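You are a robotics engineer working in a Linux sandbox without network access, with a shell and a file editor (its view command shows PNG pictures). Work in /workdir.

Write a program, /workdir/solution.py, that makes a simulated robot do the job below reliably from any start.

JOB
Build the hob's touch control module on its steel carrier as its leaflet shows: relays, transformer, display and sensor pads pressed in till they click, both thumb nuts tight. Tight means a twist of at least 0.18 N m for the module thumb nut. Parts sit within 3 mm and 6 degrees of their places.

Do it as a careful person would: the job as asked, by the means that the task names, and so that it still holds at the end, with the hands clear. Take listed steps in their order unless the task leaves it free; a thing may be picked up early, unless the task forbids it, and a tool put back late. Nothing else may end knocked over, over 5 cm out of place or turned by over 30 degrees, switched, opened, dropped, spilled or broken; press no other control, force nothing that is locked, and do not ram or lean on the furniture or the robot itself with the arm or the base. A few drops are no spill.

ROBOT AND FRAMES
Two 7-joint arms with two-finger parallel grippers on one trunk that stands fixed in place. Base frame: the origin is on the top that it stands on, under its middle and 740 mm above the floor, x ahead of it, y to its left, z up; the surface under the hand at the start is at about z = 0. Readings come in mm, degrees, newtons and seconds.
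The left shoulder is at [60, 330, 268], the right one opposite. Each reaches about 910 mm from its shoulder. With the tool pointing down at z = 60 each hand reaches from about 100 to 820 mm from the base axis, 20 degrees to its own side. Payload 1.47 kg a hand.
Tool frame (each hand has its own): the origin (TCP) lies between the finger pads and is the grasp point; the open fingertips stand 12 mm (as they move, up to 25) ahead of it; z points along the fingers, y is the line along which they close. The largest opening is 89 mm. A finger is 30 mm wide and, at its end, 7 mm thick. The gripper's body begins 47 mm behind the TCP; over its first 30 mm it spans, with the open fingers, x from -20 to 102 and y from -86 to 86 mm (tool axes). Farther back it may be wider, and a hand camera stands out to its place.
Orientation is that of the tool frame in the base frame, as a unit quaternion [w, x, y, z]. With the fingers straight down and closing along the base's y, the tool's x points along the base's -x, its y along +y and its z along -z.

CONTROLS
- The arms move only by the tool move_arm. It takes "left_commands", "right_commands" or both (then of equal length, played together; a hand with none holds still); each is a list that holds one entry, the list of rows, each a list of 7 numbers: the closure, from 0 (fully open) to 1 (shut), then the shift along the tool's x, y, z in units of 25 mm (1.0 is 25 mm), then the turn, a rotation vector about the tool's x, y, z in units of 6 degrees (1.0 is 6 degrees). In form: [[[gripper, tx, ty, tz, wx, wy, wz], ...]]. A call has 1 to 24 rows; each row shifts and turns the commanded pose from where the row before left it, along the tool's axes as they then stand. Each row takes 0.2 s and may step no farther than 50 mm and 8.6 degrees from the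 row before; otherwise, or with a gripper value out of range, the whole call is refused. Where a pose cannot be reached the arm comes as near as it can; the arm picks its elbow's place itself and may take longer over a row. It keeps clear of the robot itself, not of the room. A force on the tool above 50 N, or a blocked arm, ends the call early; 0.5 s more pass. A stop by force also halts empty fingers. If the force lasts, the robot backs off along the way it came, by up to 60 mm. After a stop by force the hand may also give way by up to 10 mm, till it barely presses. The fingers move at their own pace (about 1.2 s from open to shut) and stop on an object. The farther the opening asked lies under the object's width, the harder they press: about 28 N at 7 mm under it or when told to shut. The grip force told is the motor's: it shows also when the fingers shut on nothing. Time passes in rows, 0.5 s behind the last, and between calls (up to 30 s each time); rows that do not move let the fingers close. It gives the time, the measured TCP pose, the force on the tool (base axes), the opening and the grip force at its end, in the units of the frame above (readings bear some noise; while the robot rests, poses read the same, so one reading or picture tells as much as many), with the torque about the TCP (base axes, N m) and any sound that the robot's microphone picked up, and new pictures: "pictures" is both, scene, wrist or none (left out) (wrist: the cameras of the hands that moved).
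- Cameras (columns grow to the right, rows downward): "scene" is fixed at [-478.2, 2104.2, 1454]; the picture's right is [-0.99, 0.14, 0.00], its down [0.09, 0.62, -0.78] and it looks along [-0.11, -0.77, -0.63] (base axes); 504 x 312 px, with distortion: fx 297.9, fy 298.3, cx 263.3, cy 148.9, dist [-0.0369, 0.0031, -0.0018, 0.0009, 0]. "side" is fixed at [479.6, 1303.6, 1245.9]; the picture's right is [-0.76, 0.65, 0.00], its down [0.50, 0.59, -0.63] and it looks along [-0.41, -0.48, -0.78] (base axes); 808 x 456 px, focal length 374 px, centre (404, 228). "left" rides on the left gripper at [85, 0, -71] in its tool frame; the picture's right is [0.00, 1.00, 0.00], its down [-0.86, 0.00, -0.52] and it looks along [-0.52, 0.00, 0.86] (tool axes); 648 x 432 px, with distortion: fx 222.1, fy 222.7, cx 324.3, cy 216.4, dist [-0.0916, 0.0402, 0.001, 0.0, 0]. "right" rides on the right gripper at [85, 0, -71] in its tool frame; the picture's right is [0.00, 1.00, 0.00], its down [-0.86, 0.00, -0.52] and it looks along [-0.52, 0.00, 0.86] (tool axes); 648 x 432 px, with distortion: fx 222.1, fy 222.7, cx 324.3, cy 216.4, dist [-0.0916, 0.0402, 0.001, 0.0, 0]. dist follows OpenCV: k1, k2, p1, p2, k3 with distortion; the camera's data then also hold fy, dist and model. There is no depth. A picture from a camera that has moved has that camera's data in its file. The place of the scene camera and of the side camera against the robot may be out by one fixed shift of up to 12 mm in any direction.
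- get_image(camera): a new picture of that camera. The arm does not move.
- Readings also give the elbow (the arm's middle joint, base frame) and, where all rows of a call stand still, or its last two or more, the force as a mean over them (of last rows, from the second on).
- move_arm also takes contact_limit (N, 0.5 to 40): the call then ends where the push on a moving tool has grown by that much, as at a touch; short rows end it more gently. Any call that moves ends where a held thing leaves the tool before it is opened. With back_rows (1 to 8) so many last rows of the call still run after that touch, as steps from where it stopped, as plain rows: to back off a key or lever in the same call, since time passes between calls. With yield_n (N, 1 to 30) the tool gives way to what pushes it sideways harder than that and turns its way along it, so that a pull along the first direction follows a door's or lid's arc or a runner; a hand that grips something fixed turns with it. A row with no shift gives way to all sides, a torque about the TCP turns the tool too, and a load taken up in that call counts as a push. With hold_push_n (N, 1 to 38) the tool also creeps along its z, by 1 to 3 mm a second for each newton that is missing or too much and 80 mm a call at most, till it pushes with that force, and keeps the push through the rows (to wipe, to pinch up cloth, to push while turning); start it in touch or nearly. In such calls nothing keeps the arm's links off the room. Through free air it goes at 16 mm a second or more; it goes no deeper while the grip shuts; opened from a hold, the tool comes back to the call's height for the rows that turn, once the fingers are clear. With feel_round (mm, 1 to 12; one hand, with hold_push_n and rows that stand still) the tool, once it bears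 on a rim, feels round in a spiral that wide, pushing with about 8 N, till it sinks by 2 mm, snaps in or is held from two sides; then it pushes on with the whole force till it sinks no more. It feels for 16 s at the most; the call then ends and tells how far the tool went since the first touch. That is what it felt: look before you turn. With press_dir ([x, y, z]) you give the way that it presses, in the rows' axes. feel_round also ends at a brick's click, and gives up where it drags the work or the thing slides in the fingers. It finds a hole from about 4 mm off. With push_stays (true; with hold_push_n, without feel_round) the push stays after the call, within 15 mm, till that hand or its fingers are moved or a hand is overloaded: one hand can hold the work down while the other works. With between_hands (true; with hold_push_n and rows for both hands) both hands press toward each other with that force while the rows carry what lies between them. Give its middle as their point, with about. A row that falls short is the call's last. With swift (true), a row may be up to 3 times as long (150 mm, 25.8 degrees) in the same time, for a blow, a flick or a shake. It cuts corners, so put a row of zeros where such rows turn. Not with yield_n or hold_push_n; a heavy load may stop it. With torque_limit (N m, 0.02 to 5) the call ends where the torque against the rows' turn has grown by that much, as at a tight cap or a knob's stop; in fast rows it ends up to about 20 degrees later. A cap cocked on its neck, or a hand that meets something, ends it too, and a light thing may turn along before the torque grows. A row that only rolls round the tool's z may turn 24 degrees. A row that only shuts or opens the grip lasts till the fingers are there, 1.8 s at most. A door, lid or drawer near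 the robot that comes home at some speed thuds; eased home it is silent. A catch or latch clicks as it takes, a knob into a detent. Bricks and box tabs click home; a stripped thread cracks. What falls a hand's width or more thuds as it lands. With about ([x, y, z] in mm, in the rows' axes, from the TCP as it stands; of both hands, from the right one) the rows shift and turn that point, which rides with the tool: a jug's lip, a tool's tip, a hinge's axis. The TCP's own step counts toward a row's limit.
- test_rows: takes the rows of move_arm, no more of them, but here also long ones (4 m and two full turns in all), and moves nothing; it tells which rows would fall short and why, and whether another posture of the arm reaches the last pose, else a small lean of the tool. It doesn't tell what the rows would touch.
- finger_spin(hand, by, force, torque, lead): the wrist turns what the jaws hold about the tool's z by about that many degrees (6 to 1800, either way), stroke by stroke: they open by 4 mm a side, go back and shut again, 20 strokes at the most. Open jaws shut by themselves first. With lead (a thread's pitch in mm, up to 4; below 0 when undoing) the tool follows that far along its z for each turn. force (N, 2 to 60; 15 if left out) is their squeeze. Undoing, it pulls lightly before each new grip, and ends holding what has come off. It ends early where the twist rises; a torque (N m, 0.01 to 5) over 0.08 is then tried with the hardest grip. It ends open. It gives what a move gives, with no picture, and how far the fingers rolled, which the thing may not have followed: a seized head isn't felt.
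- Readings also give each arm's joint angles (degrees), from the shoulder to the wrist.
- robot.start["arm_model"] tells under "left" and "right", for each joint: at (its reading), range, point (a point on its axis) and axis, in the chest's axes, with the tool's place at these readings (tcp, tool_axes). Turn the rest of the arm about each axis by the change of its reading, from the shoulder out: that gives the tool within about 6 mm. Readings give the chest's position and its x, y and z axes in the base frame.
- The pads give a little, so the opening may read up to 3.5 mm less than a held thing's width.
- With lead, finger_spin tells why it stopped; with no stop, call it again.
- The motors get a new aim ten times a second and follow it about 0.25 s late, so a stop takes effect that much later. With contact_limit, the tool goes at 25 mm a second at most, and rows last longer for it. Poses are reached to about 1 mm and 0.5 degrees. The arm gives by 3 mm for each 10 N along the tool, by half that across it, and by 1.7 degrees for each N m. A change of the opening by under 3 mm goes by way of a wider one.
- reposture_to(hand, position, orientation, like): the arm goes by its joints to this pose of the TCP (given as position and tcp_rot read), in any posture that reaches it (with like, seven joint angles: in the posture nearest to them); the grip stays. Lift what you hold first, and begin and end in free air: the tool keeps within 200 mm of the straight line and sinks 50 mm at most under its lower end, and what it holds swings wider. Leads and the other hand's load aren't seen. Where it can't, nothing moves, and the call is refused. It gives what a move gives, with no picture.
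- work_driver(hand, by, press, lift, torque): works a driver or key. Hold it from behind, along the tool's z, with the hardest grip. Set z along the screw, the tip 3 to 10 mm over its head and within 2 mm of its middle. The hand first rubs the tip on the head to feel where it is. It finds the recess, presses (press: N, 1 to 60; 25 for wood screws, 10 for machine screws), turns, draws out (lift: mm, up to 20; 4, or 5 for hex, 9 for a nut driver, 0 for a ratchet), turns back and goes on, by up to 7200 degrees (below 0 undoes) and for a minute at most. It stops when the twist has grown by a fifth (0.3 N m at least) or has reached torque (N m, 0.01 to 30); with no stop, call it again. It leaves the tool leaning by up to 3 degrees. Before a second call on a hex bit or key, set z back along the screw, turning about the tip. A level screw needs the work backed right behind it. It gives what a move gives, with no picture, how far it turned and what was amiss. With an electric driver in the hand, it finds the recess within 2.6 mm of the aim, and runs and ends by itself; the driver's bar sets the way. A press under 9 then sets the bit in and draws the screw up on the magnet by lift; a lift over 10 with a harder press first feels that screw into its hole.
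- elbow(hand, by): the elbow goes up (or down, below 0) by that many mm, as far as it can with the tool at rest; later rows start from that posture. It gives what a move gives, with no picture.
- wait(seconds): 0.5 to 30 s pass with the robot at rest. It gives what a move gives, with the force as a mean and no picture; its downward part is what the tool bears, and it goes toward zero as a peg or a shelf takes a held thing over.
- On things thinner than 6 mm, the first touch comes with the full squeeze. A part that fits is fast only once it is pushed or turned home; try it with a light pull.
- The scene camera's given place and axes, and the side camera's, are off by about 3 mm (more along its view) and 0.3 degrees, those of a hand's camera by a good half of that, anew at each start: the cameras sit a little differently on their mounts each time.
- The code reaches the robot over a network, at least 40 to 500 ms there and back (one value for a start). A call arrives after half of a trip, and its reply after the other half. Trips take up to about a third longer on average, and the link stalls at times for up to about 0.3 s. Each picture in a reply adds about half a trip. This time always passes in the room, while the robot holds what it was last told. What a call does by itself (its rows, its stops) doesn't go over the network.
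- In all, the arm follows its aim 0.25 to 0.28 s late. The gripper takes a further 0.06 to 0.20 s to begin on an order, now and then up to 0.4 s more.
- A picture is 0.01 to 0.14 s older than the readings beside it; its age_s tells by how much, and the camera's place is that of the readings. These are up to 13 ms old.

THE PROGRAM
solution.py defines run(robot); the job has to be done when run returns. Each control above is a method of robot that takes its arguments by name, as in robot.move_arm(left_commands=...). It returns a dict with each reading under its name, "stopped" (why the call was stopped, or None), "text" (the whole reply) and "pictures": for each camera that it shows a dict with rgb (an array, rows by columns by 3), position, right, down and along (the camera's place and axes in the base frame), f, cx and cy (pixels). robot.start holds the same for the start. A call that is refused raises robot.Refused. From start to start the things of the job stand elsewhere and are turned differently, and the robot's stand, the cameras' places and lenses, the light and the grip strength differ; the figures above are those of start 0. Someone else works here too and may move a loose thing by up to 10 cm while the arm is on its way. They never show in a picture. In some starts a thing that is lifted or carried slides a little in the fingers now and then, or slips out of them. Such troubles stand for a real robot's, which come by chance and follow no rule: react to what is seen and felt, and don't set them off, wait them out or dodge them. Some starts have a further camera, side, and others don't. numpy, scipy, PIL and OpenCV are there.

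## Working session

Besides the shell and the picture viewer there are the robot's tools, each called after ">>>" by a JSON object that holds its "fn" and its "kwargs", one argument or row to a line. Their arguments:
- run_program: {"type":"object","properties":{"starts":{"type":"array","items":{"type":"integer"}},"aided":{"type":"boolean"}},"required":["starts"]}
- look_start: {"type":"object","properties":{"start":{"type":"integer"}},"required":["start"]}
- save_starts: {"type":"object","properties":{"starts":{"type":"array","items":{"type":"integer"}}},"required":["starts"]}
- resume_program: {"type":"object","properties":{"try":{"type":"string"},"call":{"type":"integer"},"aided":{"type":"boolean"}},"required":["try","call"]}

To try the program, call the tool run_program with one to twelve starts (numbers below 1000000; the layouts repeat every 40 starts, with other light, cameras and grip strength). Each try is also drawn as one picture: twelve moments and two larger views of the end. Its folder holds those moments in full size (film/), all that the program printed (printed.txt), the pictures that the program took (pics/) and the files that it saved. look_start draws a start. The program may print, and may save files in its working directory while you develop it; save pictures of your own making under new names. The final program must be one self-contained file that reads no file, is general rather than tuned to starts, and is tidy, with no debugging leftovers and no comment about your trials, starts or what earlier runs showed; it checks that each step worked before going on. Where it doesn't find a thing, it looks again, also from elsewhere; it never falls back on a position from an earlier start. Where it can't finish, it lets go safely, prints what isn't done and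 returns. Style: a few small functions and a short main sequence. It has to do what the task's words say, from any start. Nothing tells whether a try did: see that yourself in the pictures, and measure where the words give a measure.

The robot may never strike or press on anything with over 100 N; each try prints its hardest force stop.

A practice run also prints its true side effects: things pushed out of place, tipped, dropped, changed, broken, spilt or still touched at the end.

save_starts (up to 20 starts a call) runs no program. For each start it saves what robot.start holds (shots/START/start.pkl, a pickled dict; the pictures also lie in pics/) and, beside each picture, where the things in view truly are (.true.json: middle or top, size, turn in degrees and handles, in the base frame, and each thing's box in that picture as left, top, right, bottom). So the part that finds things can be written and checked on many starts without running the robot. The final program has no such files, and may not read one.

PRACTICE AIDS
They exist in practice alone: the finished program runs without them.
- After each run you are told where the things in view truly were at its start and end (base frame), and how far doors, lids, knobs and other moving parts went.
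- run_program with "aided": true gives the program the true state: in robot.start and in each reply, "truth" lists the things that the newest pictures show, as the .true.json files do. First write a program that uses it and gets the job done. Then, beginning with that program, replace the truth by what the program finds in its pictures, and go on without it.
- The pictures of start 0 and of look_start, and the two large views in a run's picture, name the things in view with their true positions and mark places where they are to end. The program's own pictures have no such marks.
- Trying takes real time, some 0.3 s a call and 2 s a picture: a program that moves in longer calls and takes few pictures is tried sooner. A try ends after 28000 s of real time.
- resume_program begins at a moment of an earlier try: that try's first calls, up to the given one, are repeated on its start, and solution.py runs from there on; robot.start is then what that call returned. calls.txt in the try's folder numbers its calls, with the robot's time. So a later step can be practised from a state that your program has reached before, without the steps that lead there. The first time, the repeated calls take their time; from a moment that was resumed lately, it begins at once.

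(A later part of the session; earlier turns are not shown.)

```bash
cd /workdir; cat src/a_geometry.py src/b_hand.py src/e_kinds.py; cat dev/hooks.py dev/plan.py dev/lg.sh dev/around.sh dev/slips.py dev/ed.py
```

```text
"""Builds the hob's touch control module on its steel carrier, in the order of the leaflet.

Lengths are in mm and angles in degrees. A pose is a 4 x 4 matrix, in the base frame unless said otherwise.
"""
from collections import Counter
from contextlib import suppress
from dataclasses import dataclass
from functools import cached_property, lru_cache
from itertools import cycle, islice, product

import cv2
import numpy as np
from numpy.linalg import inv, norm
from scipy.optimize import least_squares
from scipy.spatial.transform import Rotation


class Trouble(Exception):
    """A step did not work out."""


class Lost(Exception):
    """There is no use in trying a step again."""


# ---------------------------------------------------------------- geometry

UP = (0, 0, 1)


def pose(at=(0, 0, 0), turn=np.eye(3)):
    result = np.eye(4)
    result[:3, :3], result[:3, 3] = turn, at
    return result


def spin(vector):
    return Rotation.from_rotvec(vector, degrees=True).as_matrix()


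def spin_vector(turn):
    return Rotation.from_matrix(turn).as_rotvec(degrees=True)


def flat(x, y, z, yaw=0):
    return pose((x, y, z), spin((0, 0, yaw)))


def raised(frame, by):
    return flat(0, 0, by) @ frame


def apply(frame, points):
    return np.asarray(points, float) @ frame[:3, :3].T + frame[:3, 3]


def yaw_of(frame):
    return np.degrees(np.arctan2(frame[1, 0], frame[0, 0]))


def tilt_of(frame):
    return np.degrees(np.arccos(np.clip(frame[2, 2], -1, 1)))


def pointing_down(yaw, lean=0):
    """Tool axes. At yaw 0 the camera is on the robot's side; a lean above 0 raises the camera's side."""
    return spin((0, 0, yaw)) @ spin((0, lean + 180, 0))


def box(size, at=(0, 0, 0)):
    """Corners of a box that stands on the given point."""
    return np.array([[x, y, z] for x in (-.5, .5) for y in (-.5, .5) for z in (0, 1)]) * size + at


def drum(width, height, at=(0, 0, 0)):
    """Corners of an upright cylinder that stands on the given point."""
    angles = np.radians(np.arange(0, 360, 15))
    levels = (0, height) if height else (0,)
    return np.array([[np.cos(a) * width / 2, np.sin(a) * width / 2, z] for a in angles for z in levels]) + at


def skin(solid, step):
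    """Points all over the box that bounds a solid."""
    low, high = solid.min(0), solid.max(0)
    grid = np.stack(np.meshgrid(*[np.linspace(a, b, int((b - a) / step) + 2) for a, b in zip(low, high)]), -1)
    grid = grid.reshape(-1, 3)
    return grid[((grid == low) | (grid == high)).any(1)]


# ---------------------------------------------------------------- the hand and the table

WIDEST, LEAST_WRIST_BEND = 89, 18
CAMERA = pose((85, 0, -71), spin((0, -31.13, 0)) @ spin((0, 0, 90)))


def fingertip(gap):
    """How far the fingertips stand ahead of the TCP."""
    return np.sqrt(55 ** 2 - ((gap - 16) / 2) ** 2) - 29.7


def finger_solids(gap):
    end = fingertip(gap)
    pieces = ((31, 7, 18, 18), (32, 13, 30, 47), (36, 40, 37, 75))
    return [box((40, 120 + gap * .6, 35), (0, 0, -82))] + [
        box((wide, thick, long), (0, side * (gap + thick) / 2, end - back))
        for wide, thick, long, back in pieces for side in (-1, 1)]


@lru_cache
def hand_points(gap, step):
    body = [box((40, 30, 40), (88, 0, -104)), box((76, 104, 95), (0, 0, -155)), box((24, 36, 38), (-44, 0, -121)),
            box((80, 80, 130), (0, 0, -285))]
    return np.vstack([skin(solid, step) for solid in finger_solids(gap)] + [skin(solid, 2 * step) for solid in body])


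class Relief:
    """The height of whatever stands on the table, on a grid."""
    CORNER, CELL, SHAPE = np.array([-200, -900]), 1.5, (640, 1200)

    def __init__(self, things, margin):
        self.heights = np.zeros(self.SHAPE, np.float32)
        solids = [apply(thing.pose, solid) for thing in things for solid in thing.solids]
        for solid in sorted(solids, key=lambda corners: corners[:, 2].max()):
            rim = cv2.convexHull(np.round(self.cells(solid)).astype(np.int32))
            cv2.fillConvexPoly(self.heights, rim[..., ::-1].copy(), float(solid[:, 2].max()))
        size = 2 * round(margin / self.CELL) + 1
        self.heights = cv2.dilate(self.heights, cv2.getStructuringElement(cv2.MORPH_ELLIPSE, (size, size)))

    def cells(self, points):
        return (points[..., :2] - self.CORNER) / self.CELL

    def under(self, points):
        cells = np.clip(np.round(self.cells(points)).astype(int), 0, np.array(self.SHAPE) - 1)
        return self.heights[cells[..., 0], cells[..., 1]]

    def clearance(self, points):
        return (points[..., 2] - self.under(points)).min(-1)


@dataclass
class Room:
    """The wall on the right and the foot of the leaflet, which leans back; also the trunk's pole and the plate that juts from it."""
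    wall: float
    front: float

    def clearance(self, points):
        x, y, z = np.moveaxis(points, -1, 0)
        leaflet = (self.front + 0.51 * np.minimum(z, 380) - x) * 0.89
        plate = norm(np.maximum([x - 75, np.abs(y) - 28, np.abs(z - 97) - 11], 0), axis=0)
        foot = norm(np.maximum([np.hypot(x, y) - 50, z - 90], 0), axis=0)
        return np.min([y - self.wall, leaflet, plate, foot, np.hypot(x + 45, y) - 28], 0)


class Chain:
    """An arm's kinematics, for many postures at once."""

    def __init__(self, start, name):
        model, chest = start["arm_model"][name], np.array(start["chest position"])
        self.rest, self.limits = np.array(model["at"]), np.array(model["range"])
        self.limits[5, 0] = LEAST_WRIST_BEND
        self.axes = np.array(model["axis"]) / norm(model["axis"], axis=1, keepdims=True)
        self.points = np.array(model["point"]) + chest
        self.tool = pose(np.array(model["tcp"]) + chest, np.array(model["tool_axes"]).T)
        self.base = self.points[0] * (1, 1, 0)

    def forward(self, postures):
        """The tool's place and axes, and a point on each joint's axis with that axis."""
        cross = np.cross(np.eye(3), self.axes[:, None])
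        angles = np.radians(postures - self.rest)[..., None, None]
        turns = np.eye(3) + np.sin(angles) * cross + (1 - np.cos(angles)) * (cross @ cross)
        turn, shift, points, axes = np.tile(np.eye(3), (len(postures), 1, 1)), 0, [], []
        for joint in range(7):
            points.append(turn @ self.points[joint] + shift)
            axes.append(turn @ self.axes[joint])
            turn = turn @ turns[:, joint]
            shift = points[-1] - turn @ self.points[joint]
        return turn @ self.tool[:3, 3] + shift, turn @ self.tool[:3, :3], np.stack(points, 1), np.stack(axes, 1)

    def guesses(self, tool):
        wrist = apply(tool, (0, 0, -247)) - self.base
        bearing = np.degrees(np.arctan2(wrist[1], wrist[0])) * np.sign(self.axes[0, 2])
        return np.array([[bearing - swivel, shoulder, swivel, 130, roll, 70, 0]
                         for swivel in range(-90, 91, 30) for shoulder in (-30, 25) for roll in (-70, 0, 70)], float)

    def inverse(self, tool, postures):
        """Those postures that reach the pose, each found from one of the given ones, and which these were."""
        for _ in range(20):
            place, turn, points, axes = self.forward(postures)
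            twist = np.radians(spin_vector(tool[:3, :3] @ turn.transpose(0, 2, 1)))
            error = np.hstack([(tool[:3, 3] - place) / 300, twist])
            if np.abs(error).max() < 2e-3:
                break
            effect = np.concatenate([np.cross(axes, place[:, None] - points) / 300, axes], 2)
            weights = np.linalg.solve(effect.transpose(0, 2, 1) @ effect + 1e-3 * np.eye(6), error[..., None])
            step = np.degrees(effect @ weights)[..., 0]
            postures = postures + step / np.maximum(1, np.abs(step).max(1, keepdims=True) / 40)
        return postures, np.abs(error).max(1) < 4e-3

    def slack(self, postures):
        return np.minimum(postures - self.limits[:, 0], self.limits[:, 1] - postures).min(1)

    def balls(self, postures, gap):
        """Middles and radii of balls that cover the arm, three to a rod, from the column out to the knuckles."""
        place, turn, points, axes = self.forward(postures)
        shoulder, top, elbow, wrist, flange = (points[:, joint] for joint in (1, 2, 3, 5, 6))
        x, y, z = turn.transpose(2, 0, 1)
        up, plate, across = (top - shoulder) * .43, axes[:, 1] * 85, y * (20 + gap / 4)
        forearm = wrist - axes[:, 4] * 190 * np.sign(((wrist - elbow) * axes[:, 4]).sum(1, keepdims=True))
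        rods = ((shoulder * (1, 1, .15), shoulder * (1, 1, .75), 48), (shoulder - plate * .65, shoulder + plate, 52),
                (shoulder + plate, shoulder + plate + up, 46), (shoulder + up, top, 52),
                (elbow + axes[:, 3] * 20, elbow - axes[:, 3] * 65, 50), (elbow - axes[:, 3] * 65, forearm - axes[:, 3] * 65, 50),
                (forearm, wrist - axes[:, 5] * 45, 52), (wrist + axes[:, 5] * 20, flange - z * 97, 44),
                (flange - z * 50, place - z * 105, 50), (place - z * 85 + x * 88, place - z * 105 + x * 40, 22),
                (place - z * 70 + across, place - z * 70 - across, 32))
        middles = [a + share * (b - a) for a, b, _ in rods for share in (0, .5, 1)]
        return np.stack(middles, 1), np.repeat([radius for *_, radius in rods], 3)


# ---------------------------------------------------------------- the things of the job

@dataclass(eq=False)
class Kind:
    """A kind of thing. Its frame lies in the middle of its underside.

    solids, lines: its convex pieces, and flat outlines that show on them
    colour:        the test that its pixels pass
    twins:         the turns that leave its shape as it is
    mark:          (face, reader) for what tells the twins apart; the reader gives 1 or more where it is plain
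    widths:        its width between the fingers, for each yaw of the tool at which it can be held
    waist:         the heights between which the fingers may hold it
    turns:         the yaws with which it fits its seat
    holds:         how far aside and how deep the middle of its waist may lie between the fingers when it is fitted
    """
    name: str
    solids: list
    lines: tuple = ()
    colour: callable = is_not_blue
    twins: tuple = ((0, 0, 0),)
    mark: tuple = ()
    widths: dict = None
    waist: tuple = ()
    turns: tuple = (0,)
    holds: tuple = ((0, 4),)

    @property
    def is_round(self):
        return len(self.turns) > 2

    @cached_property
    def corners(self):
        return np.vstack(self.solids)

    @cached_property
    def middle(self):
        return (self.corners.min(0) + self.corners.max(0)) / 2

    @cached_property
    def outlines(self):
        return [*self.solids, *self.lines]


@dataclass(eq=False)
class Thing:
    kind: Kind
    pose: np.ndarray

    @property
    def solids(self):
        return self.kind.solids

    @property
    def middle(self):
        return apply(self.pose, self.kind.middle)

    def turned(self, vector):
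        middle = self.kind.middle
        return Thing(self.kind, self.pose @ pose(middle, spin(vector)) @ pose(-middle))


def faces(solid):
    return [solid[solid[:, axis] == bound[axis]] for axis in range(3) for bound in (solid.min(0), solid.max(0))]


def rings(widths, heights, xs=(0,)):
    return [drum(width, 0, (x, 0, height)) for width in widths for height in heights for x in xs]


def read_label(tones):
    """The relay's rating is printed in white, above its middle."""
    above, on, below = (tones([(x, -10.7, z) for x in range(-5, 6)])[:, 0].mean() for z in (17.5, 14, 10))
    return ((above + below) / 2 - on) / .15


def read_hole(tones):
    """The pad has a hole in its underside."""
    return (tones(drum(9, 0))[:, 2].min() - tones(drum(1.2, 0))[:, 2].mean()) / .15


def read_digits(tones):
    return -tones([(x, y, 14) for x in range(-15, 16, 2) for y in (-3, 0, 3)])[:, 1].mean() / .1


def read_coil(tones):
    return (tones([(0, -9, 20.4), (0, 9, 20.4)])[:, 1].mean() - tones([(-10, 0, 24), (10, 0, 24)])[:, 1].mean()) / .3


def read_terminal(tones):
    return -tones([(x, -40, 24) for x in range(-100, -39, 3)])[:, 0].mean() / .3


def read_pegs(tones):
    return (.7 - tones([(-90, 80, 20), (-30, 80, 20)])[:, 0].max()) / .2


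HALF_TURN, BOX_TURNS = ((0, 0, 0), (0, 0, 180)), ((0, 0, 0), (0, 0, 180), (180, 0, 0), (0, 180, 0))
STUDS, RELAY_PLACES, PAD_PLACES = (-104, 104), (-75, -45, -15, 15), (-70, -35, 70)
ALL_ROUND, ANY_TURN, EDGE_HOLDS = range(0, 360, 30), range(0, 360, 15), tuple(product((0, -40, 40), (7.5, 3.4)))

RELAY = Kind("relay", [box((15.4, 21.4, 20))], faces(box((15.4, 21.4, 20))), is_blue, BOX_TURNS, ((0, -1, 0), read_label),
             {0: 22, 180: 22, 90: 16, 270: 16}, (0, 20), (0, 180))
TRANSFORMER = Kind("transformer", [box((31.5, 27.5, 6)), box((31.5, 10.3, 18), (0, 0, 6)), box((18, 25.2, 12), (0, 0, 8.4))],
                   [box((31.5, 10.3, 0), (0, 0, 24))], mark=(UP, read_coil),
                   widths={0: 26, 180: 26, 90: 32, 270: 32}, waist=(8, 20), turns=(0, 180))
SPACER = Kind("spacer", [drum(15, 30)], rings((6.6, 15), (0, 30)), is_grey, BOX_TURNS[::2], (),
              dict.fromkeys(ALL_ROUND, 15), (0, 30), ANY_TURN)
NUT = Kind("thumb nut", [drum(26.3, 9, (0, 0, 5)), drum(12.5, 5)], rings([6.4], (0, 14)) + rings([26.3], (5, 14)), is_yellow,
           widths=dict.fromkeys(ALL_ROUND, 26), waist=(5, 14), turns=ANY_TURN)
DISPLAY = Kind("display", [box((40, 18, 14))], [box((37, 15, 0), (0, 0, 14)), *faces(box((40, 18, 14)))[:4]], is_grey,
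               BOX_TURNS[::2], (UP, read_digits), {0: 18, 180: 18, 90: 40, 270: 40}, (4, 14), (0, 180))
PAD = Kind("sensor pad", [drum(15.6, 15)], rings([15.6], (0, 15)), is_grey, BOX_TURNS[::2], ((0, 0, -1), read_hole),
           dict.fromkeys(ALL_ROUND, 16), (0, 15), ANY_TURN)

CARRIER = Kind("carrier", [box((249.5, 67.3, 3), (0, 0, 12)), box((269, 89.5, 12)), box((69.5, 12, 12), (-70, -38, 12)),
                           *(drum(5.8, 59, (x, 0, 15)) for x in STUDS)], (), is_black, HALF_TURN, (UP, read_terminal))
POWER_BOARD = Kind("power board", [box((240, 56, 3)), box((36.6, 32.6, 4), (60, 0, 3)),
                                   *(box((20.6, 26.6, 4), (x, 0, 3)) for x in RELAY_PLACES)],
                   rings([15], [3], STUDS), is_brown, HALF_TURN, (), {0: 56, 180: 56}, (0, 3), (0,), EDGE_HOLDS)
TOUCH_BOARD = Kind("touch board", [box((240, 56, 3)), box((44.6, 22.6, 4), (18, 0, 3)),
                                   *(drum(3, 7, (x, 0, 3)) for x in PAD_PLACES)],
                   rings([15], [3], STUDS) + rings([21], [3], PAD_PLACES), is_green, HALF_TURN, (), {0: 56, 180: 56}, (0, 3), (0,), EDGE_HOLDS)
MAT = Kind("mat", [box((238, 218, 1), (0, 0, 8)), box((250, 230, 8)), *(drum(5, 12, (x, 80, 9)) for x in (-90, -30))],
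           (), is_mat, HALF_TURN, (UP, read_pegs))
RACK = Kind("rack", [box((290, 245, 12)), *(box((16, 200, 12), (x, 0, 12)) for x in (-60, 60))])
COLUMN = Kind("column", [drum(128, 14), drum(92, 200)])
FOOT = Kind("foot of the trunk", [drum(102, 60), drum(84, 95)])
OVERHANG = Kind("plate on the trunk", [box((135, 56, 22), (8, 0, 86))])
MAT_TOP, CARRIER_TOP, RACK_TOP = 9, 15, 24
BOARDS, CLICKING = (POWER_BOARD, TOUCH_BOARD), (RELAY, TRANSFORMER, DISPLAY, PAD)


# ================= DEV HOOKS (not part of the final program)
import pickle, time, os, traceback, json, functools
np.set_printoptions(precision=1, suppress=True, linewidth=200)
_log = open('log.txt', 'w', buffering=1); _S = dict(n=0, t=0, truth={}, cell=None, depth=0, views=[], t0=time.time())
def LOG(*a): print(f"{_S['n']:4d} {_S['t']:6.1f}", ' ' * _S['depth'], *a, file=_log)
def desc(T): return np.r_[T[:3, 3], tilt_of(T), yaw_of(T)].round(1)
def _near(kind, p):
    T = [t for t in _S['truth'].get('things', []) if kind is None or kind.name.split()[-1] in t['name']]
    if not T: return 'no truth'
    t = min(T, key=lambda t: norm(np.subtract(t['centre'], p)))
    return f"TRUE {t['name']} {t['centre']} tilt {t['tilt']} yaw {t['yaw']} off {norm(np.subtract(t['centre'], p)[:2]):.1f}"
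def _fmt(x):
    if isinstance(x, Thing): return f"{x.kind.name} {x.middle.round(1)} tilt {tilt_of(x.pose):.0f} yaw {yaw_of(x.pose):.1f} | {_near(None if x.kind.name == 'something' else x.kind, x.middle)}"
    if isinstance(x, Kind): return x.name
    if isinstance(x, Arm): return x.name
    if isinstance(x, (Cell, View)): return ''
    if isinstance(x, np.ndarray): return str(desc(x) if x.shape == (4, 4) else x.round(1))
    if isinstance(x, (tuple, list)): return '(' + ', '.join(_fmt(y) for y in x[:4]) + ')' if x and not isinstance(x[0], View) else f'{len(x)} views'
    return f'{x:.2f}' if isinstance(x, float) else str(x)
class _Proxy:
    def __init__(s, r): s.r = r; s.start = r.start; s.Refused = r.Refused
    def __getattr__(s, name):
        def call(**k):
            try: r = getattr(s.r, name)(**k)
            except s.r.Refused as e:
                a = next((a for a in _S['cell'].arms if a.name == k.get('hand')), None)
                LOG('refused', name, str(e)[:60], *((a.name, 'from', a.joints.round(), 'to', np.round(k['like']), np.round(k['position']), np.ravel(a.clearance(np.array([k['like']]), a.other.joints)).round()) if 'like' in k else ())); raise
            if _S['t'] > _CFG.get('tmax', 4500): raise SystemExit('dev time cap')
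            _S['n'] += 1; _S['t'] = r.get('t', _S['t'])
            if r.get('pictures') and 'truth' in r: _S['truth']['things'] = r['truth']
            h = k.get('hand') or ('left' if 'left_commands' in k else 'right')
            if name == 'test_rows':
                if 'every row is in reach' not in r['text']: LOG('test_rows', r['text'][:200])
                return r
            extra = [l[:130] for l in r['text'].split('\n') if not l.startswith(('t:', 'left_', 'right_', 'chest', 'left joints', 'right joints', 'head'))]
            opts = {a: b for a, b in k.items() if a in ('contact_limit', 'hold_push_n', 'feel_round', 'by', 'yield_n')}
            if name == 'finger_spin' and not r['stopped']: _S['spins'] = _S.get('spins', 0) + 1; extra = extra * (_S['spins'] % 8 == 0)
            if extra or 'hold_push_n' in k: LOG('.', name, h, opts, r[h + '_position'], 'F', r[h + '_wrist_force'], 'T', r[h + '_torque'], 'gap', r[h + '_finger_gap'], extra)
            return r
        return call
def _wrap(owner, name, enter=False, show=True):
    f = getattr(owner, name) if owner else globals()[name]
    @functools.wraps(f)
    def g(*a, **k):
        if enter: LOG('>', name, *map(_fmt, a))
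        _S['depth'] += 1; c0 = time.process_time()
        try: r = f(*a, **k)
        except (Trouble, Lost) as e: _S['depth'] -= 1; LOG('!', name, e); raise
        _S['depth'] -= 1
        if show: LOG('<', name, _fmt(r), f'cpu {time.process_time() - c0:.1f}')
        return r
    setattr(owner, name, g) if owner else globals().__setitem__(name, g)
for _n in ('install', 'take', 'set_down', 'stand_in_the_open', 'push_home', 'tighten'): _wrap(None, _n, True)
for _n in ('sharpen', 'line_up', 'take_for_seat', 'find_plate'): _wrap(None, _n)
for _n in ('examine',): _wrap(Cell, _n, True)
_wrap(Cell, 'find_board')
_fit = fit
def fit(views, frame, solids, *a, **k):
    r = _fit(views, frame, solids, *a, **k); who = traceback.extract_stack(limit=2)[0].name
    _S['shares'] = _S.get('shares', [])[-5:] + [round(float(r[1]), 2)]
    if who not in ('sharpen', 'find_plate', '<listcomp>', 'check_hold'):
        LOG('fit', who, 'views', [v.id for v in views], desc(r[0]), 'moved', (r[0] - frame)[:3, 3].round(2).tolist(), f'{yaw_of(r[0] @ inv(frame)):.1f} share {r[1]:.2f}')
    return r
_check_hold = check_hold
def check_hold(arm, view):
    LOG('held', _fmt(Thing(arm.held.kind, view.tool @ arm.held.pose)), 'gap', arm.gap); p = arm.held.pose
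    try: _check_hold(arm, view)
    finally: LOG('slid', (arm.held.pose - p)[:3, 3].round(1), 'shares', _S['shares'][-3:])
_let_go = let_go
def let_go(arm):
    r = _let_go(arm); arm.look(); LOG('let_go', _fmt(r)); return r
_view = Arm.view
def _v(self):
    v = _view(self); v.id = _S['n']; _S['cell'] = self.cell
    pickle.dump(dict(id=v.id, hand=self.name, tool=v.tool, gap=v.gap, mount=self.mount.copy(), matrix=v.matrix, distortion=v.distortion, truth=self.cell.reply.get('truth'),
                     held=self.held and (self.held.kind.name, self.held.pose), origin=getattr(self.cell, 'origin', None), fitted=len(getattr(self.cell, 'fitted', ()))), _vf); _vf.flush()
    return v
_vf = open('views.pk', 'wb'); Arm.view = _v
_survey = Cell.survey
def _sv(self):
    LOG('> survey'); _S['depth'] += 1
    try: _survey(self)
    finally: _S['depth'] -= 1
    LOG('< survey', self.room, desc(self.origin), [a.mount.round(2).tolist() for a in self.arms], [(p.kind.name, *p.middle.round().astype(int).tolist()) for p in self.parts])
Cell.survey = _sv
_way = Cell.which_way_up
def _w(self, part, views):
    r = _way(self, part, views); LOG('marks', [None if (m := marked(views, part.turned(t))) is None else round(float(m), 2) for t in part.kind.twins], 'views', [v.id for v in views]); return r
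Cell.which_way_up = _w
KINDS = {k.name: k for k in list(globals().values()) if isinstance(k, Kind)}
_care = install_with_care
def install_with_care(cell, kind, seat):
    _care(cell, kind, seat); step = len(cell.fitted) - 1
    LOG('=== DONE', step, kind.name, f"real {time.time() - _S['t0']:.0f} cpu {time.process_time():.0f}")
    pickle.dump(dict(n=_S['n'], room=(cell.room.wall, cell.room.front), origin=cell.origin, fitted=[(k.name, s) for k, s in cell.fitted], start=_S['start'],
                     plates=[(p.kind.name, p.pose) for p in cell.plates.values()], parts=[(p.kind.name, p.pose) for p in cell.parts if p.kind.name in KINDS],
                     arms=[(a.mount, a.offsets, a.grip) for a in cell.arms]), open(f'state{step}.pk', 'wb'))
    if step == _CFG.get('stop'): raise Lost('dev stop')
_CFG = json.load(open('/workdir/dev/cfg.json')); _run = run; _init = Cell.__init__
def _resume(self, robot):
    d = pickle.load(open(_CFG['state'], 'rb')); robot.start.update(d['start']); _S['n'] = d['n']
    self.robot, self.reply = robot, robot.start; self.arms = [Arm(self, n) for n in ('left', 'right')]; self.room = Room(*d['room'])
    self.fixtures = [Thing(OVERHANG, pose()), Thing(FOOT, pose()), *(Thing(COLUMN, pose(arm.chain.base)) for arm in self.arms)]; self.leans = cycle((20, 30, 12)); _S['cell'] = self; self.untouched = [p[:3, 3] + (0, 0, 8) for _, p in d['parts']]
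    self.origin, self.fitted = d['origin'], [(KINDS[k], s) for k, s in d['fitted']]
    self.plates = {KINDS[k]: Thing(KINDS[k], p) for k, p in d['plates']}; self.parts = [Thing(KINDS[k], p) for k, p in d['parts']]
    for a, (m, o, g) in zip(self.arms, d['arms']): a.mount[:] = m; a.offsets = o; a.grip = g
    global install_with_care
    todo, skip = install_with_care, [len(self.fitted) - 1]
    def install_with_care(*a):
        skip[0] -= 1
        if skip[0] < 0: todo(*a)
def run(robot):
    robot = _Proxy(robot)
    if _CFG.get('state'): Cell.__init__ = _resume; _S['start'] = pickle.load(open(_CFG['state'], 'rb'))['start']
    else: _S['start'] = {k: robot.start[k] for k in ('arm_model', 'chest position')}
    try: _run(robot)
    except Exception: traceback.print_exc(file=_log); raise
    finally: LOG('END', f"real {time.time() - _S['t0']:.0f} cpu {time.process_time():.0f}")
"""offline check of the planners on the true layouts"""
import sys; sys.path.insert(0,'/workdir/dev')
import os
from x import *
from alltruth import truth
class R:
    Refused=Exception
def kind_of(t):
    return next((k for k in (RELAY,TRANSFORMER,SPACER,NUT,DISPLAY,PAD,CARRIER,POWER_BOARD,TOUCH_BOARD,MAT) if k.name in t['name']),None)
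def make(s):
    r=R(); r.start=pickle.load(open(f'/workdir/shots/{s}/start.pkl','rb')); c=Cell(r)
    for t in truth(s):
        k=kind_of(t)
        if k is None: continue
        x,y,z=t['centre']
        if k is CARRIER: c.origin=flat(x,y,0,t['yaw'])
        elif k in BOARDS: c.plates[k]=Thing(k,flat(x,y,24,t['yaw']))
        elif k is MAT: c.plates[k]=Thing(k,flat(x,y,0,t['yaw']))
        else:
            turn=spin((0,0,t['yaw']))@spin((0,t['tilt'],0) if k is not DISPLAY else (t['tilt'],0,0)); low=((k.corners-k.middle)@turn.T)[:,2].min()
            lvl=9 if t['foot_top_z'][0]>5 else 0
            c.parts.append(Thing(k,pose((x,y,lvl-low),turn)@pose(-k.middle)))
    return c
got=[]
def take(cell,arm,part,grip,width): got.append((arm,grip,width)); arm.held=Thing(part.kind,inv(grip)); return True
def set_down(cell,arm,tool):
    th=Thing(arm.held.kind,tool@arm.held.pose); got.append(tool); arm.held=None; return th
import x; x.take=take; x.set_down=set_down; Arm.approach=lambda s,t:True
for s in map(int,sys.argv[1:]):
    c=make(s); first,second=(c.plates[b].pose for b in BOARDS); c.plates[RACK]=Thing(RACK,flat(*(first+second)[:2,3]/2,0,yaw_of(first)))
    for i,(k,xx,z) in enumerate(STEPS):
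        t0=time.time()
        if os.environ.get('BOARDS') and k not in BOARDS: c.fitted.append((k,flat(xx,0,z))); continue
        P=[c.plates[k]] if k in c.plates else sorted([p for p in c.parts if p.kind is k],key=lambda p:tilt_of(p.pose))
        if P:
            p=P[0]; got.clear(); a=tilt_of(p.pose)<4 and any(take_for_seat(c,p,flat(xx,0,z),h) for h in k.holds)
            if not a:
                m=stand_in_the_open(c,p)
                if m:
                    arm,g,w=got[0]; T=p.pose@g; held=apply(inv(g),(0,0,np.mean(k.waist)))
                    print(s,k.name,p.middle.round(),'tilt',round(tilt_of(p.pose)),arm.name,'lean',round(180-tilt_of(T)),'off/depth',held[0].round(),(fingertip(w)-held[2]).round(1),'-> lean',round(180-tilt_of(got[1])),m.middle.round(),'tilt',round(tilt_of(m.pose)),f'{time.time()-t0:.1f}s',
                          'then',(k in BOARDS) and (round(yaw_of(m.pose)),[bool(take_for_seat(c,m,flat(xx,0,z),h)) for h in k.holds]),flush=True)
                else: print(s,k.name,p.middle.round(),round(tilt_of(p.pose)),'seat',(c.origin@flat(xx,0,z))[:2,3].round(),'NO WAY',f'{time.time()-t0:.1f}s')
            for arm in c.arms: arm.held=None
            c.forget(p)
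        c.fitted.append((k,flat(xx,0,z)))
#!/bin/bash
# lg.sh run from to [width]: compact log between calls
awk -v a=$2 -v b=$3 '$1>=a && $1<=b' /workdir/runs/$1/log.txt | grep -v "head pan" | awk '{ if ($3=="refused") {r++; next} if (r) {print "   (" r " refused)"; r=0} print }' | sed -E 's/ +/ /g' | cut -c1-${4:-210}
#!/bin/bash
# around.sh run pattern before [nth]: log of the calls before the nth match
n=$(grep -E "$2" /workdir/runs/$1/log.txt | sed -n "${4:-1}p" | awk '{print $1}')
/workdir/dev/lg.sh $1 $((n-$3)) $n 400 | grep -v "marks\|< sharpen\|< take\|> examine\|let_go\|< install\|DONE\|> push_home" | sed -E 's/ \| TRUE [a-z ]+\[[^]]*\] tilt [0-9]+ yaw [-0-9.]+//; s/ cpu.*//; s/^([0-9]+) [0-9.]+/\1/; s/hand would fall short//; s/; the commanded pose.*//' | cut -c1-${5:-170}
import re,glob,sys
for f in sorted(glob.glob(f'/workdir/runs/{sys.argv[1]}_start*/log.txt')):
    n=0; pend=None; sl=[]
    for l in open(f):
        if '> take ' in l: src=re.search(r'take +(\w+ [a-z ]+ \[[^\]]*\])',l).group(1)
        if '< take True' in l: n+=1; t0=float(l.split()[1])
        if ' slid ' in l:
            z=float(re.search(r'slid \[([^\]]*)\]',l).group(1).split()[2])
            if abs(z)>1.5: sl.append(z)
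        if 'left the tool' in l: pend=f"{l.split()[0]} {re.sub(' +',' ',src)} slip in {l.split()[3]} at {re.search(r'} (.[^]]*.)',l).group(1)} after {float(l.split()[1])-t0:.1f}s"; k=src.split(' [')[0].split()[-1]
        if pend and '< survey' in l: print('   ',pend,'->',re.findall(r"\('[a-z ]*%s', ([^)]*)\)"%k,l)); pend=None
    print(f.split('/')[-2],'carries',n,'slides',sl)
def sub(f,a,b,n=1):
    f='/workdir/'+f; s=open(f).read(); assert a in s,(f,a); open(f,'w').write(s.replace(a,b,n))
def between(f,a,b,new):
    f='/workdir/'+f; s=open(f).read(); i=s.index(a); j=s.index(b,i) if b else len(s); open(f,'w').write(s[:i]+new+s[j:])
```

```bash
cd /workdir; cp -r src backup/src_ctx7
```

```text
(no output)
```

```bash
cd /workdir; for b in 030 032 039 042 043; do python dev/slips.py $b 2>/dev/null | cut -c1-200; done; grep -h "END" runs/043_*/log.txt; head -30 runs/043_start6/calls.txt | cut -c1-200
```

```text
030_start0 carries 6 slides []
030_start13 carries 26 slides []
030_start18 carries 11 slides []
    360 right relay [ 365.9 -370. 19. ] slip in reposture_to at [364.0, -190.0, 127.5] after 2.3s -> ['298, -347, 20', '371, -354, 21']
    441 left relay [ 298.9 -346.2 19.6] slip in reposture_to at [210.0, -117.2, 126.6] after 3.1s -> ['240, -199, 12', '370, -354, 20']
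    791 right thumb nut [ 457.2 -315.3 8.8] slip in reposture_to at [437.0, -371.5, 174.4] after 2.5s -> ['487, -322, 8', '111, -512, 14']
030_start2 carries 29 slides [1.6, -2.4]
030_start27 carries 6 slides []
030_start28 carries 11 slides []
    165 right relay [ 409.5 -231.1 19. ] slip in reposture_to at [363.0, -44.3, 133.1] after 2.8s -> ['204, -110, 10', '79, 87, 11', '408, -196, 20', '272, -274, 21']
030_start36 carries 14 slides [2.5]
030_start8 carries 26 slides []
032_start0 carries 20 slides []
032_start16 carries 22 slides []
032_start18 carries 18 slides []
    314 left relay [ 271.2 -297.9 19.3] slip in reposture_to at [344.2, -197.3, 164.9] after 2.5s -> ['365, -370, 20', '305, -262, 20']
032_start2 carries 22 slides []
032_start27 carries 20 slides []
032_start28 carries 23 slides []
    341 right transformer [ 463.7 -486. 18. ] slip in reposture_to at [351.2, -545.1, 129.6] after 3.2s -> ['391, -553, 12']
032_start3 carries 13 slides [1.8]
032_start30 carries 21 slides []
032_start35 carries 20 slides [5.8, 1.7, -1.7, 4.1]
032_start36 carries 22 slides [2.0]
    462 right transformer [84.7 42.8 12. ] slip in reposture_to at [263.6, -30.6, 124.8] after 2.6s -> ['181, 12, 12']
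    849 left display [ 227. -197.8 16.4] slip in reposture_to at [228.7, -197.8, 128.9] after 1.0s -> ['206, -195, 14']
032_start38 carries 21 slides [2.1, 1.6]
032_start4 carries 16 slides []
    190 left relay [ 164.6 -214.7 10.2] slip in move_arm at [289.6, -153.1, 68.1] after 10.2s -> ['202, 66, 11', '427, -163, 20', '287, -152, 21']
039_start1 carries 13 slides [4.1]
039_start10 carries 13 slides []
039_start11 carries 0 slides []
039_start14 carries 19 slides []
    294 right relay [ 368. -187.8 19.5] slip in move_arm at [367.9, -187.6, 87.6] after 73.1s -> ['367, -188, 20']
    415 left transformer [128.3 -91.2 12.2] slip in reposture_to at [149.5, -93.1, 131.2] after 0.9s -> ['137, -94, 12']
    816 right thumb nut [ 330.2 -238. 15.9] slip in move_arm at [330.2, -238.7, 74.0] after 58.1s -> ['321, -235, 19']
039_start25 carries 20 slides [3.4, 6.4]
039_start29 carries 0 slides []
039_start3 carries 18 slides []
039_start31 carries 13 slides []
039_start32 carries 45 slides []
039_start37 carries 7 slides []
039_start7 carries 0 slides []
039_start9 carries 0 slides []
042_start11 carries 2 slides []
042_start29 carries 2 slides []
042_start7 carries 2 slides []
    107 left power board [287.4 440.5 27.5] slip in reposture_to at [499.4, 218.8, 228.5] after 2.5s -> []
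042_start9 carries 2 slides []
    153 right relay [201.5 67.1 9.6] slip in move_arm at [170.3, 204.3, 130.9] after 5.6s -> ['128, 103, 12', '164, -215, 12', '382, 104, 11', '427, -163, 19']
    316 right relay [ 329.6 -211.8 19.2] slip in reposture_to at [257.8, 149.4, 141.8] after 3.8s -> ['346, 108, 13', '382, 104, 11', '427, -163, 19']
043_start1 carries 20 slides [-1.7]
043_start10 carries 15 slides []
043_start11 carries 3 slides []
    235 left relay [390.9 187.4 8.3] slip in reposture_to at [385.4, 80.4, 159.4] after 3.5s -> ['491, -65, 11', '414, 34, 13']
    477 right relay [450.2 126.5 10.7] slip in move_arm at [450.2, 127.5, 64.5] after 73.9s -> ['318, 37, 9', '450, 127, 11', '336, 152, 12', '414, 34, 11']
043_start29 carries 33 slides []
043_start31 carries 18 slides [2.1]
043_start32 carries 20 slides []
043_start37 carries 22 slides [1.8, 4.3]
    699 left touch board [312.6 145.2 29. ] slip in reposture_to at [338.1, 13.8, 216.2] after 2.5s -> []
043_start4 carries 14 slides []
043_start5 carries 22 slides []
    180 left relay [ 44.2 -232.7 9.9] slip in reposture_to at [504.5, -158.1, 284.5] after 4.2s -> ['364, 97, 11', '99, -121, 11']
043_start6 carries 5 slides []
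043_start7 carries 0 slides []
    105 left power board [287.4 440.5 27.5] slip in reposture_to at [482.5, 279.3, 188.7] after 2.4s -> []
043_start9 carries 1 slides []
1097 2944.8  END real 5405 cpu 499
1012 1910.7  END real 3893 cpu 458
 277  676.5  END real 2255 cpu 334
1597 3476.4  END real 6091 cpu 862
1011 2370.7  END real 4738 cpu 391
1050 2569.2  END real 5071 cpu 468
1125 2588.1  END real 5198 cpu 479
1025 2150.5  END real 4649 cpu 744
1072 2535.5  END real 5061 cpu 467
 608 1452.0  END real 3436 cpu 527
 369  954.6  END real 2824 cpu 449
 404 1031.0  END real 3064 cpu 505
1 1.4 s move_arm
2 2.3 s move_arm
3 5.3 s reposture_to
4 7.5 s reposture_to
5 9.4 s reposture_to
6 10.6 s move_arm
7 11.5 s move_arm
8 14.3 s reposture_to
9 15.5 s move_arm
10 16.4 s move_arm
11 19.6 s reposture_to
12 20.7 s move_arm
13 21.6 s move_arm
14 24.6 s reposture_to
15 25.8 s move_arm
16 26.8 s move_arm
17 28.9 s reposture_to
18 30.0 s move_arm
19 30.9 s move_arm
20 34.0 s reposture_to
21 35.2 s move_arm
22 36.1 s move_arm
23 39.9 s reposture_to
24 41.8 s reposture_to
25 43.4 s reposture_to
26 46.9 s reposture_to
27 49.0 s reposture_to
28 50.1 s move_arm
29 51.1 s move_arm
30 53.7 s reposture_to
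```

```bash
cd /workdir; grep -n "Trying\|Giving" runs/043_start29/printed.txt | head -20; dev/around.sh 043_start29 "will not stand" 150 1 170 | tail -50
```

```text
1:Trying again: a part has slipped out of the left hand.
2:Trying again: a part has slipped out of the right hand.
3:Trying again: the relay will not stand upright.
4:Trying again: the relay will not stand upright.
5:Trying again: the relay will not stand upright.
6:Trying again: the relay will not stand upright.
7:Giving up: the relay could not be fitted. Not fitted: relay, relay, relay, relay, transformer, spacer, spacer, touch board, thumb nut, thumb nut, display, sensor pad, sensor pad, sensor pad
 613 1406.6 fit take views [613] [449.8 87.7 0.7 0. -14.6] moved [-0.22, -0.24, 0.0] 0.8 share 0.72
 616 1411.7 fit take views [616] [449.3 87.2 0.9 0.1 -14.8] moved [-0.18, -0.68, 0.0] -0.1 share 0.40
 620 1416.2 > set_down right [ 450. 87. 29.3 180. -105. ]
 622 1422.6 . move_arm right {'contact_limit': 2} [450.1, 87.7, 29.2] F [-0.9, 0.7, 0.4] T [0.02, 0.03, 0.0] gap 16.1 ["stopped in row 5 (right hand): the force on the to
 626 1428.3 < set_down relay [449.8 86.7 10.6] tilt 0 yaw -14.3 off 1.3
 626 1428.3 < stand_in_the_open relay [449.8 86.7 10.6] tilt 0 yaw -14.3 off 1.3
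 645 1471.1 < examine relay [450.1 87.9 10.5] tilt 0 yaw -15.1 off 0.2
 645 1471.1 > stand_in_the_open relay [450.1 87.9 10.5] tilt 0 yaw -15.1 off 0.2
 645 1471.1 > take right relay [450.1 87.9 10.5] tilt 0 yaw -15.1 off 0.2 [ 0. -0. 29.3 180. -90. ] 16
 650 1484.9 fit take views [650] [449.9 87.6 0.5 0. -14.2] moved [-0.23, -0.28, 0.0] 0.9 share 0.66
 657 1494.7 fit take views [657] [450.1 87. 0.7 0.1 -14.1] moved [-0.2, -0.76, 0.0] 0.2 share 0.52
 661 1499.1 > set_down right [ 450. 87. 29.3 180. -105. ]
 663 1505.6 . move_arm right {'contact_limit': 2} [450.4, 86.6, 29.2] F [-0.3, -0.4, 0.0] T [0.02, -0.03, -0.01] gap 16.3 ["stopped in row 5 (right hand): the force on th
 667 1510.6 < set_down relay [450.2 85.7 10.5] tilt 0 yaw -14.8 off 1.3
 667 1510.6 < stand_in_the_open relay [450.2 85.7 10.5] tilt 0 yaw -14.8 off 1.3
 686 1554.1 < examine relay [450.3 86.6 10.6] tilt 0 yaw -15.2 off 0.5
 686 1554.1 > stand_in_the_open relay [450.3 86.6 10.6] tilt 0 yaw -15.2 off 0.5
 686 1554.1 > take right relay [450.3 86.6 10.6] tilt 0 yaw -15.2 off 0.5 [ -0. -0. 29.3 180. -90. ] 16
 691 1568.6 fit take views [691] [450.4 86.5 0.6 0. -14.7] moved [0.07, -0.08, 0.0] 0.5 share 0.70
 694 1573.7 fit take views [694] [450. 85.8 0.7 0.1 -15.4] moved [-0.21, -0.77, 0.0] -0.8 share 0.49
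 698 1578.1 > set_down right [ 450. 87. 29.3 180. -105. ]
 700 1584.6 . move_arm right {'contact_limit': 2} [450.0, 86.4, 29.6] F [-0.6, 0.3, 0.4] T [0.0, 0.0, 0.02] gap 16.0 ["stopped in row 5 (right hand): the force on the too
 704 1589.7 < set_down relay [450. 86. 10.5] tilt 0 yaw -15.4 off 1.0
 704 1589.7 < stand_in_the_open relay [450. 86. 10.5] tilt 0 yaw -15.4 off 1.0
 723 1632.8 < examine relay [450.1 86.9 10.7] tilt 0 yaw -15.4 off 0.2
 723 1632.8 > stand_in_the_open relay [450.1 86.9 10.7] tilt 0 yaw -15.4 off 0.2
 723 1632.8 > take right relay [450.1 86.9 10.7] tilt 0 yaw -15.4 off 0.2 [ 0. -0. 29.3 180. -90. ] 16
 728 1647.4 fit take views [728] [450. 86.8 0.7 0. -14. ] moved [-0.16, -0.15, 0.0] 1.4 share 0.71
 731 1652.2 fit take views [731] [450.4 85.8 0.5 0.1 -14.7] moved [-0.14, -0.52, 0.0] -0.7 share 0.62
 735 1656.7 > set_down right [ 450. 87. 29.3 180. -105. ]
 737 1663.1 . move_arm right {'contact_limit': 2} [450.6, 87.3, 29.7] F [-0.7, -0.1, 1.3] T [0.02, 0.01, 0.02] gap 15.9 ["stopped in row 5 (right hand): the force on the 
 741 1668.5 < set_down relay [450.4 86.9 10.7] tilt 0 yaw -14.7 off 1.2
 741 1668.5 < stand_in_the_open relay [450.4 86.9 10.7] tilt 0 yaw -14.7 off 1.2
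 760 1712.5 < examine relay [450.4 87.5 10.4] tilt 0 yaw -15.3 off 0.7
 760 1712.5 ! install the relay will not stand upright
```

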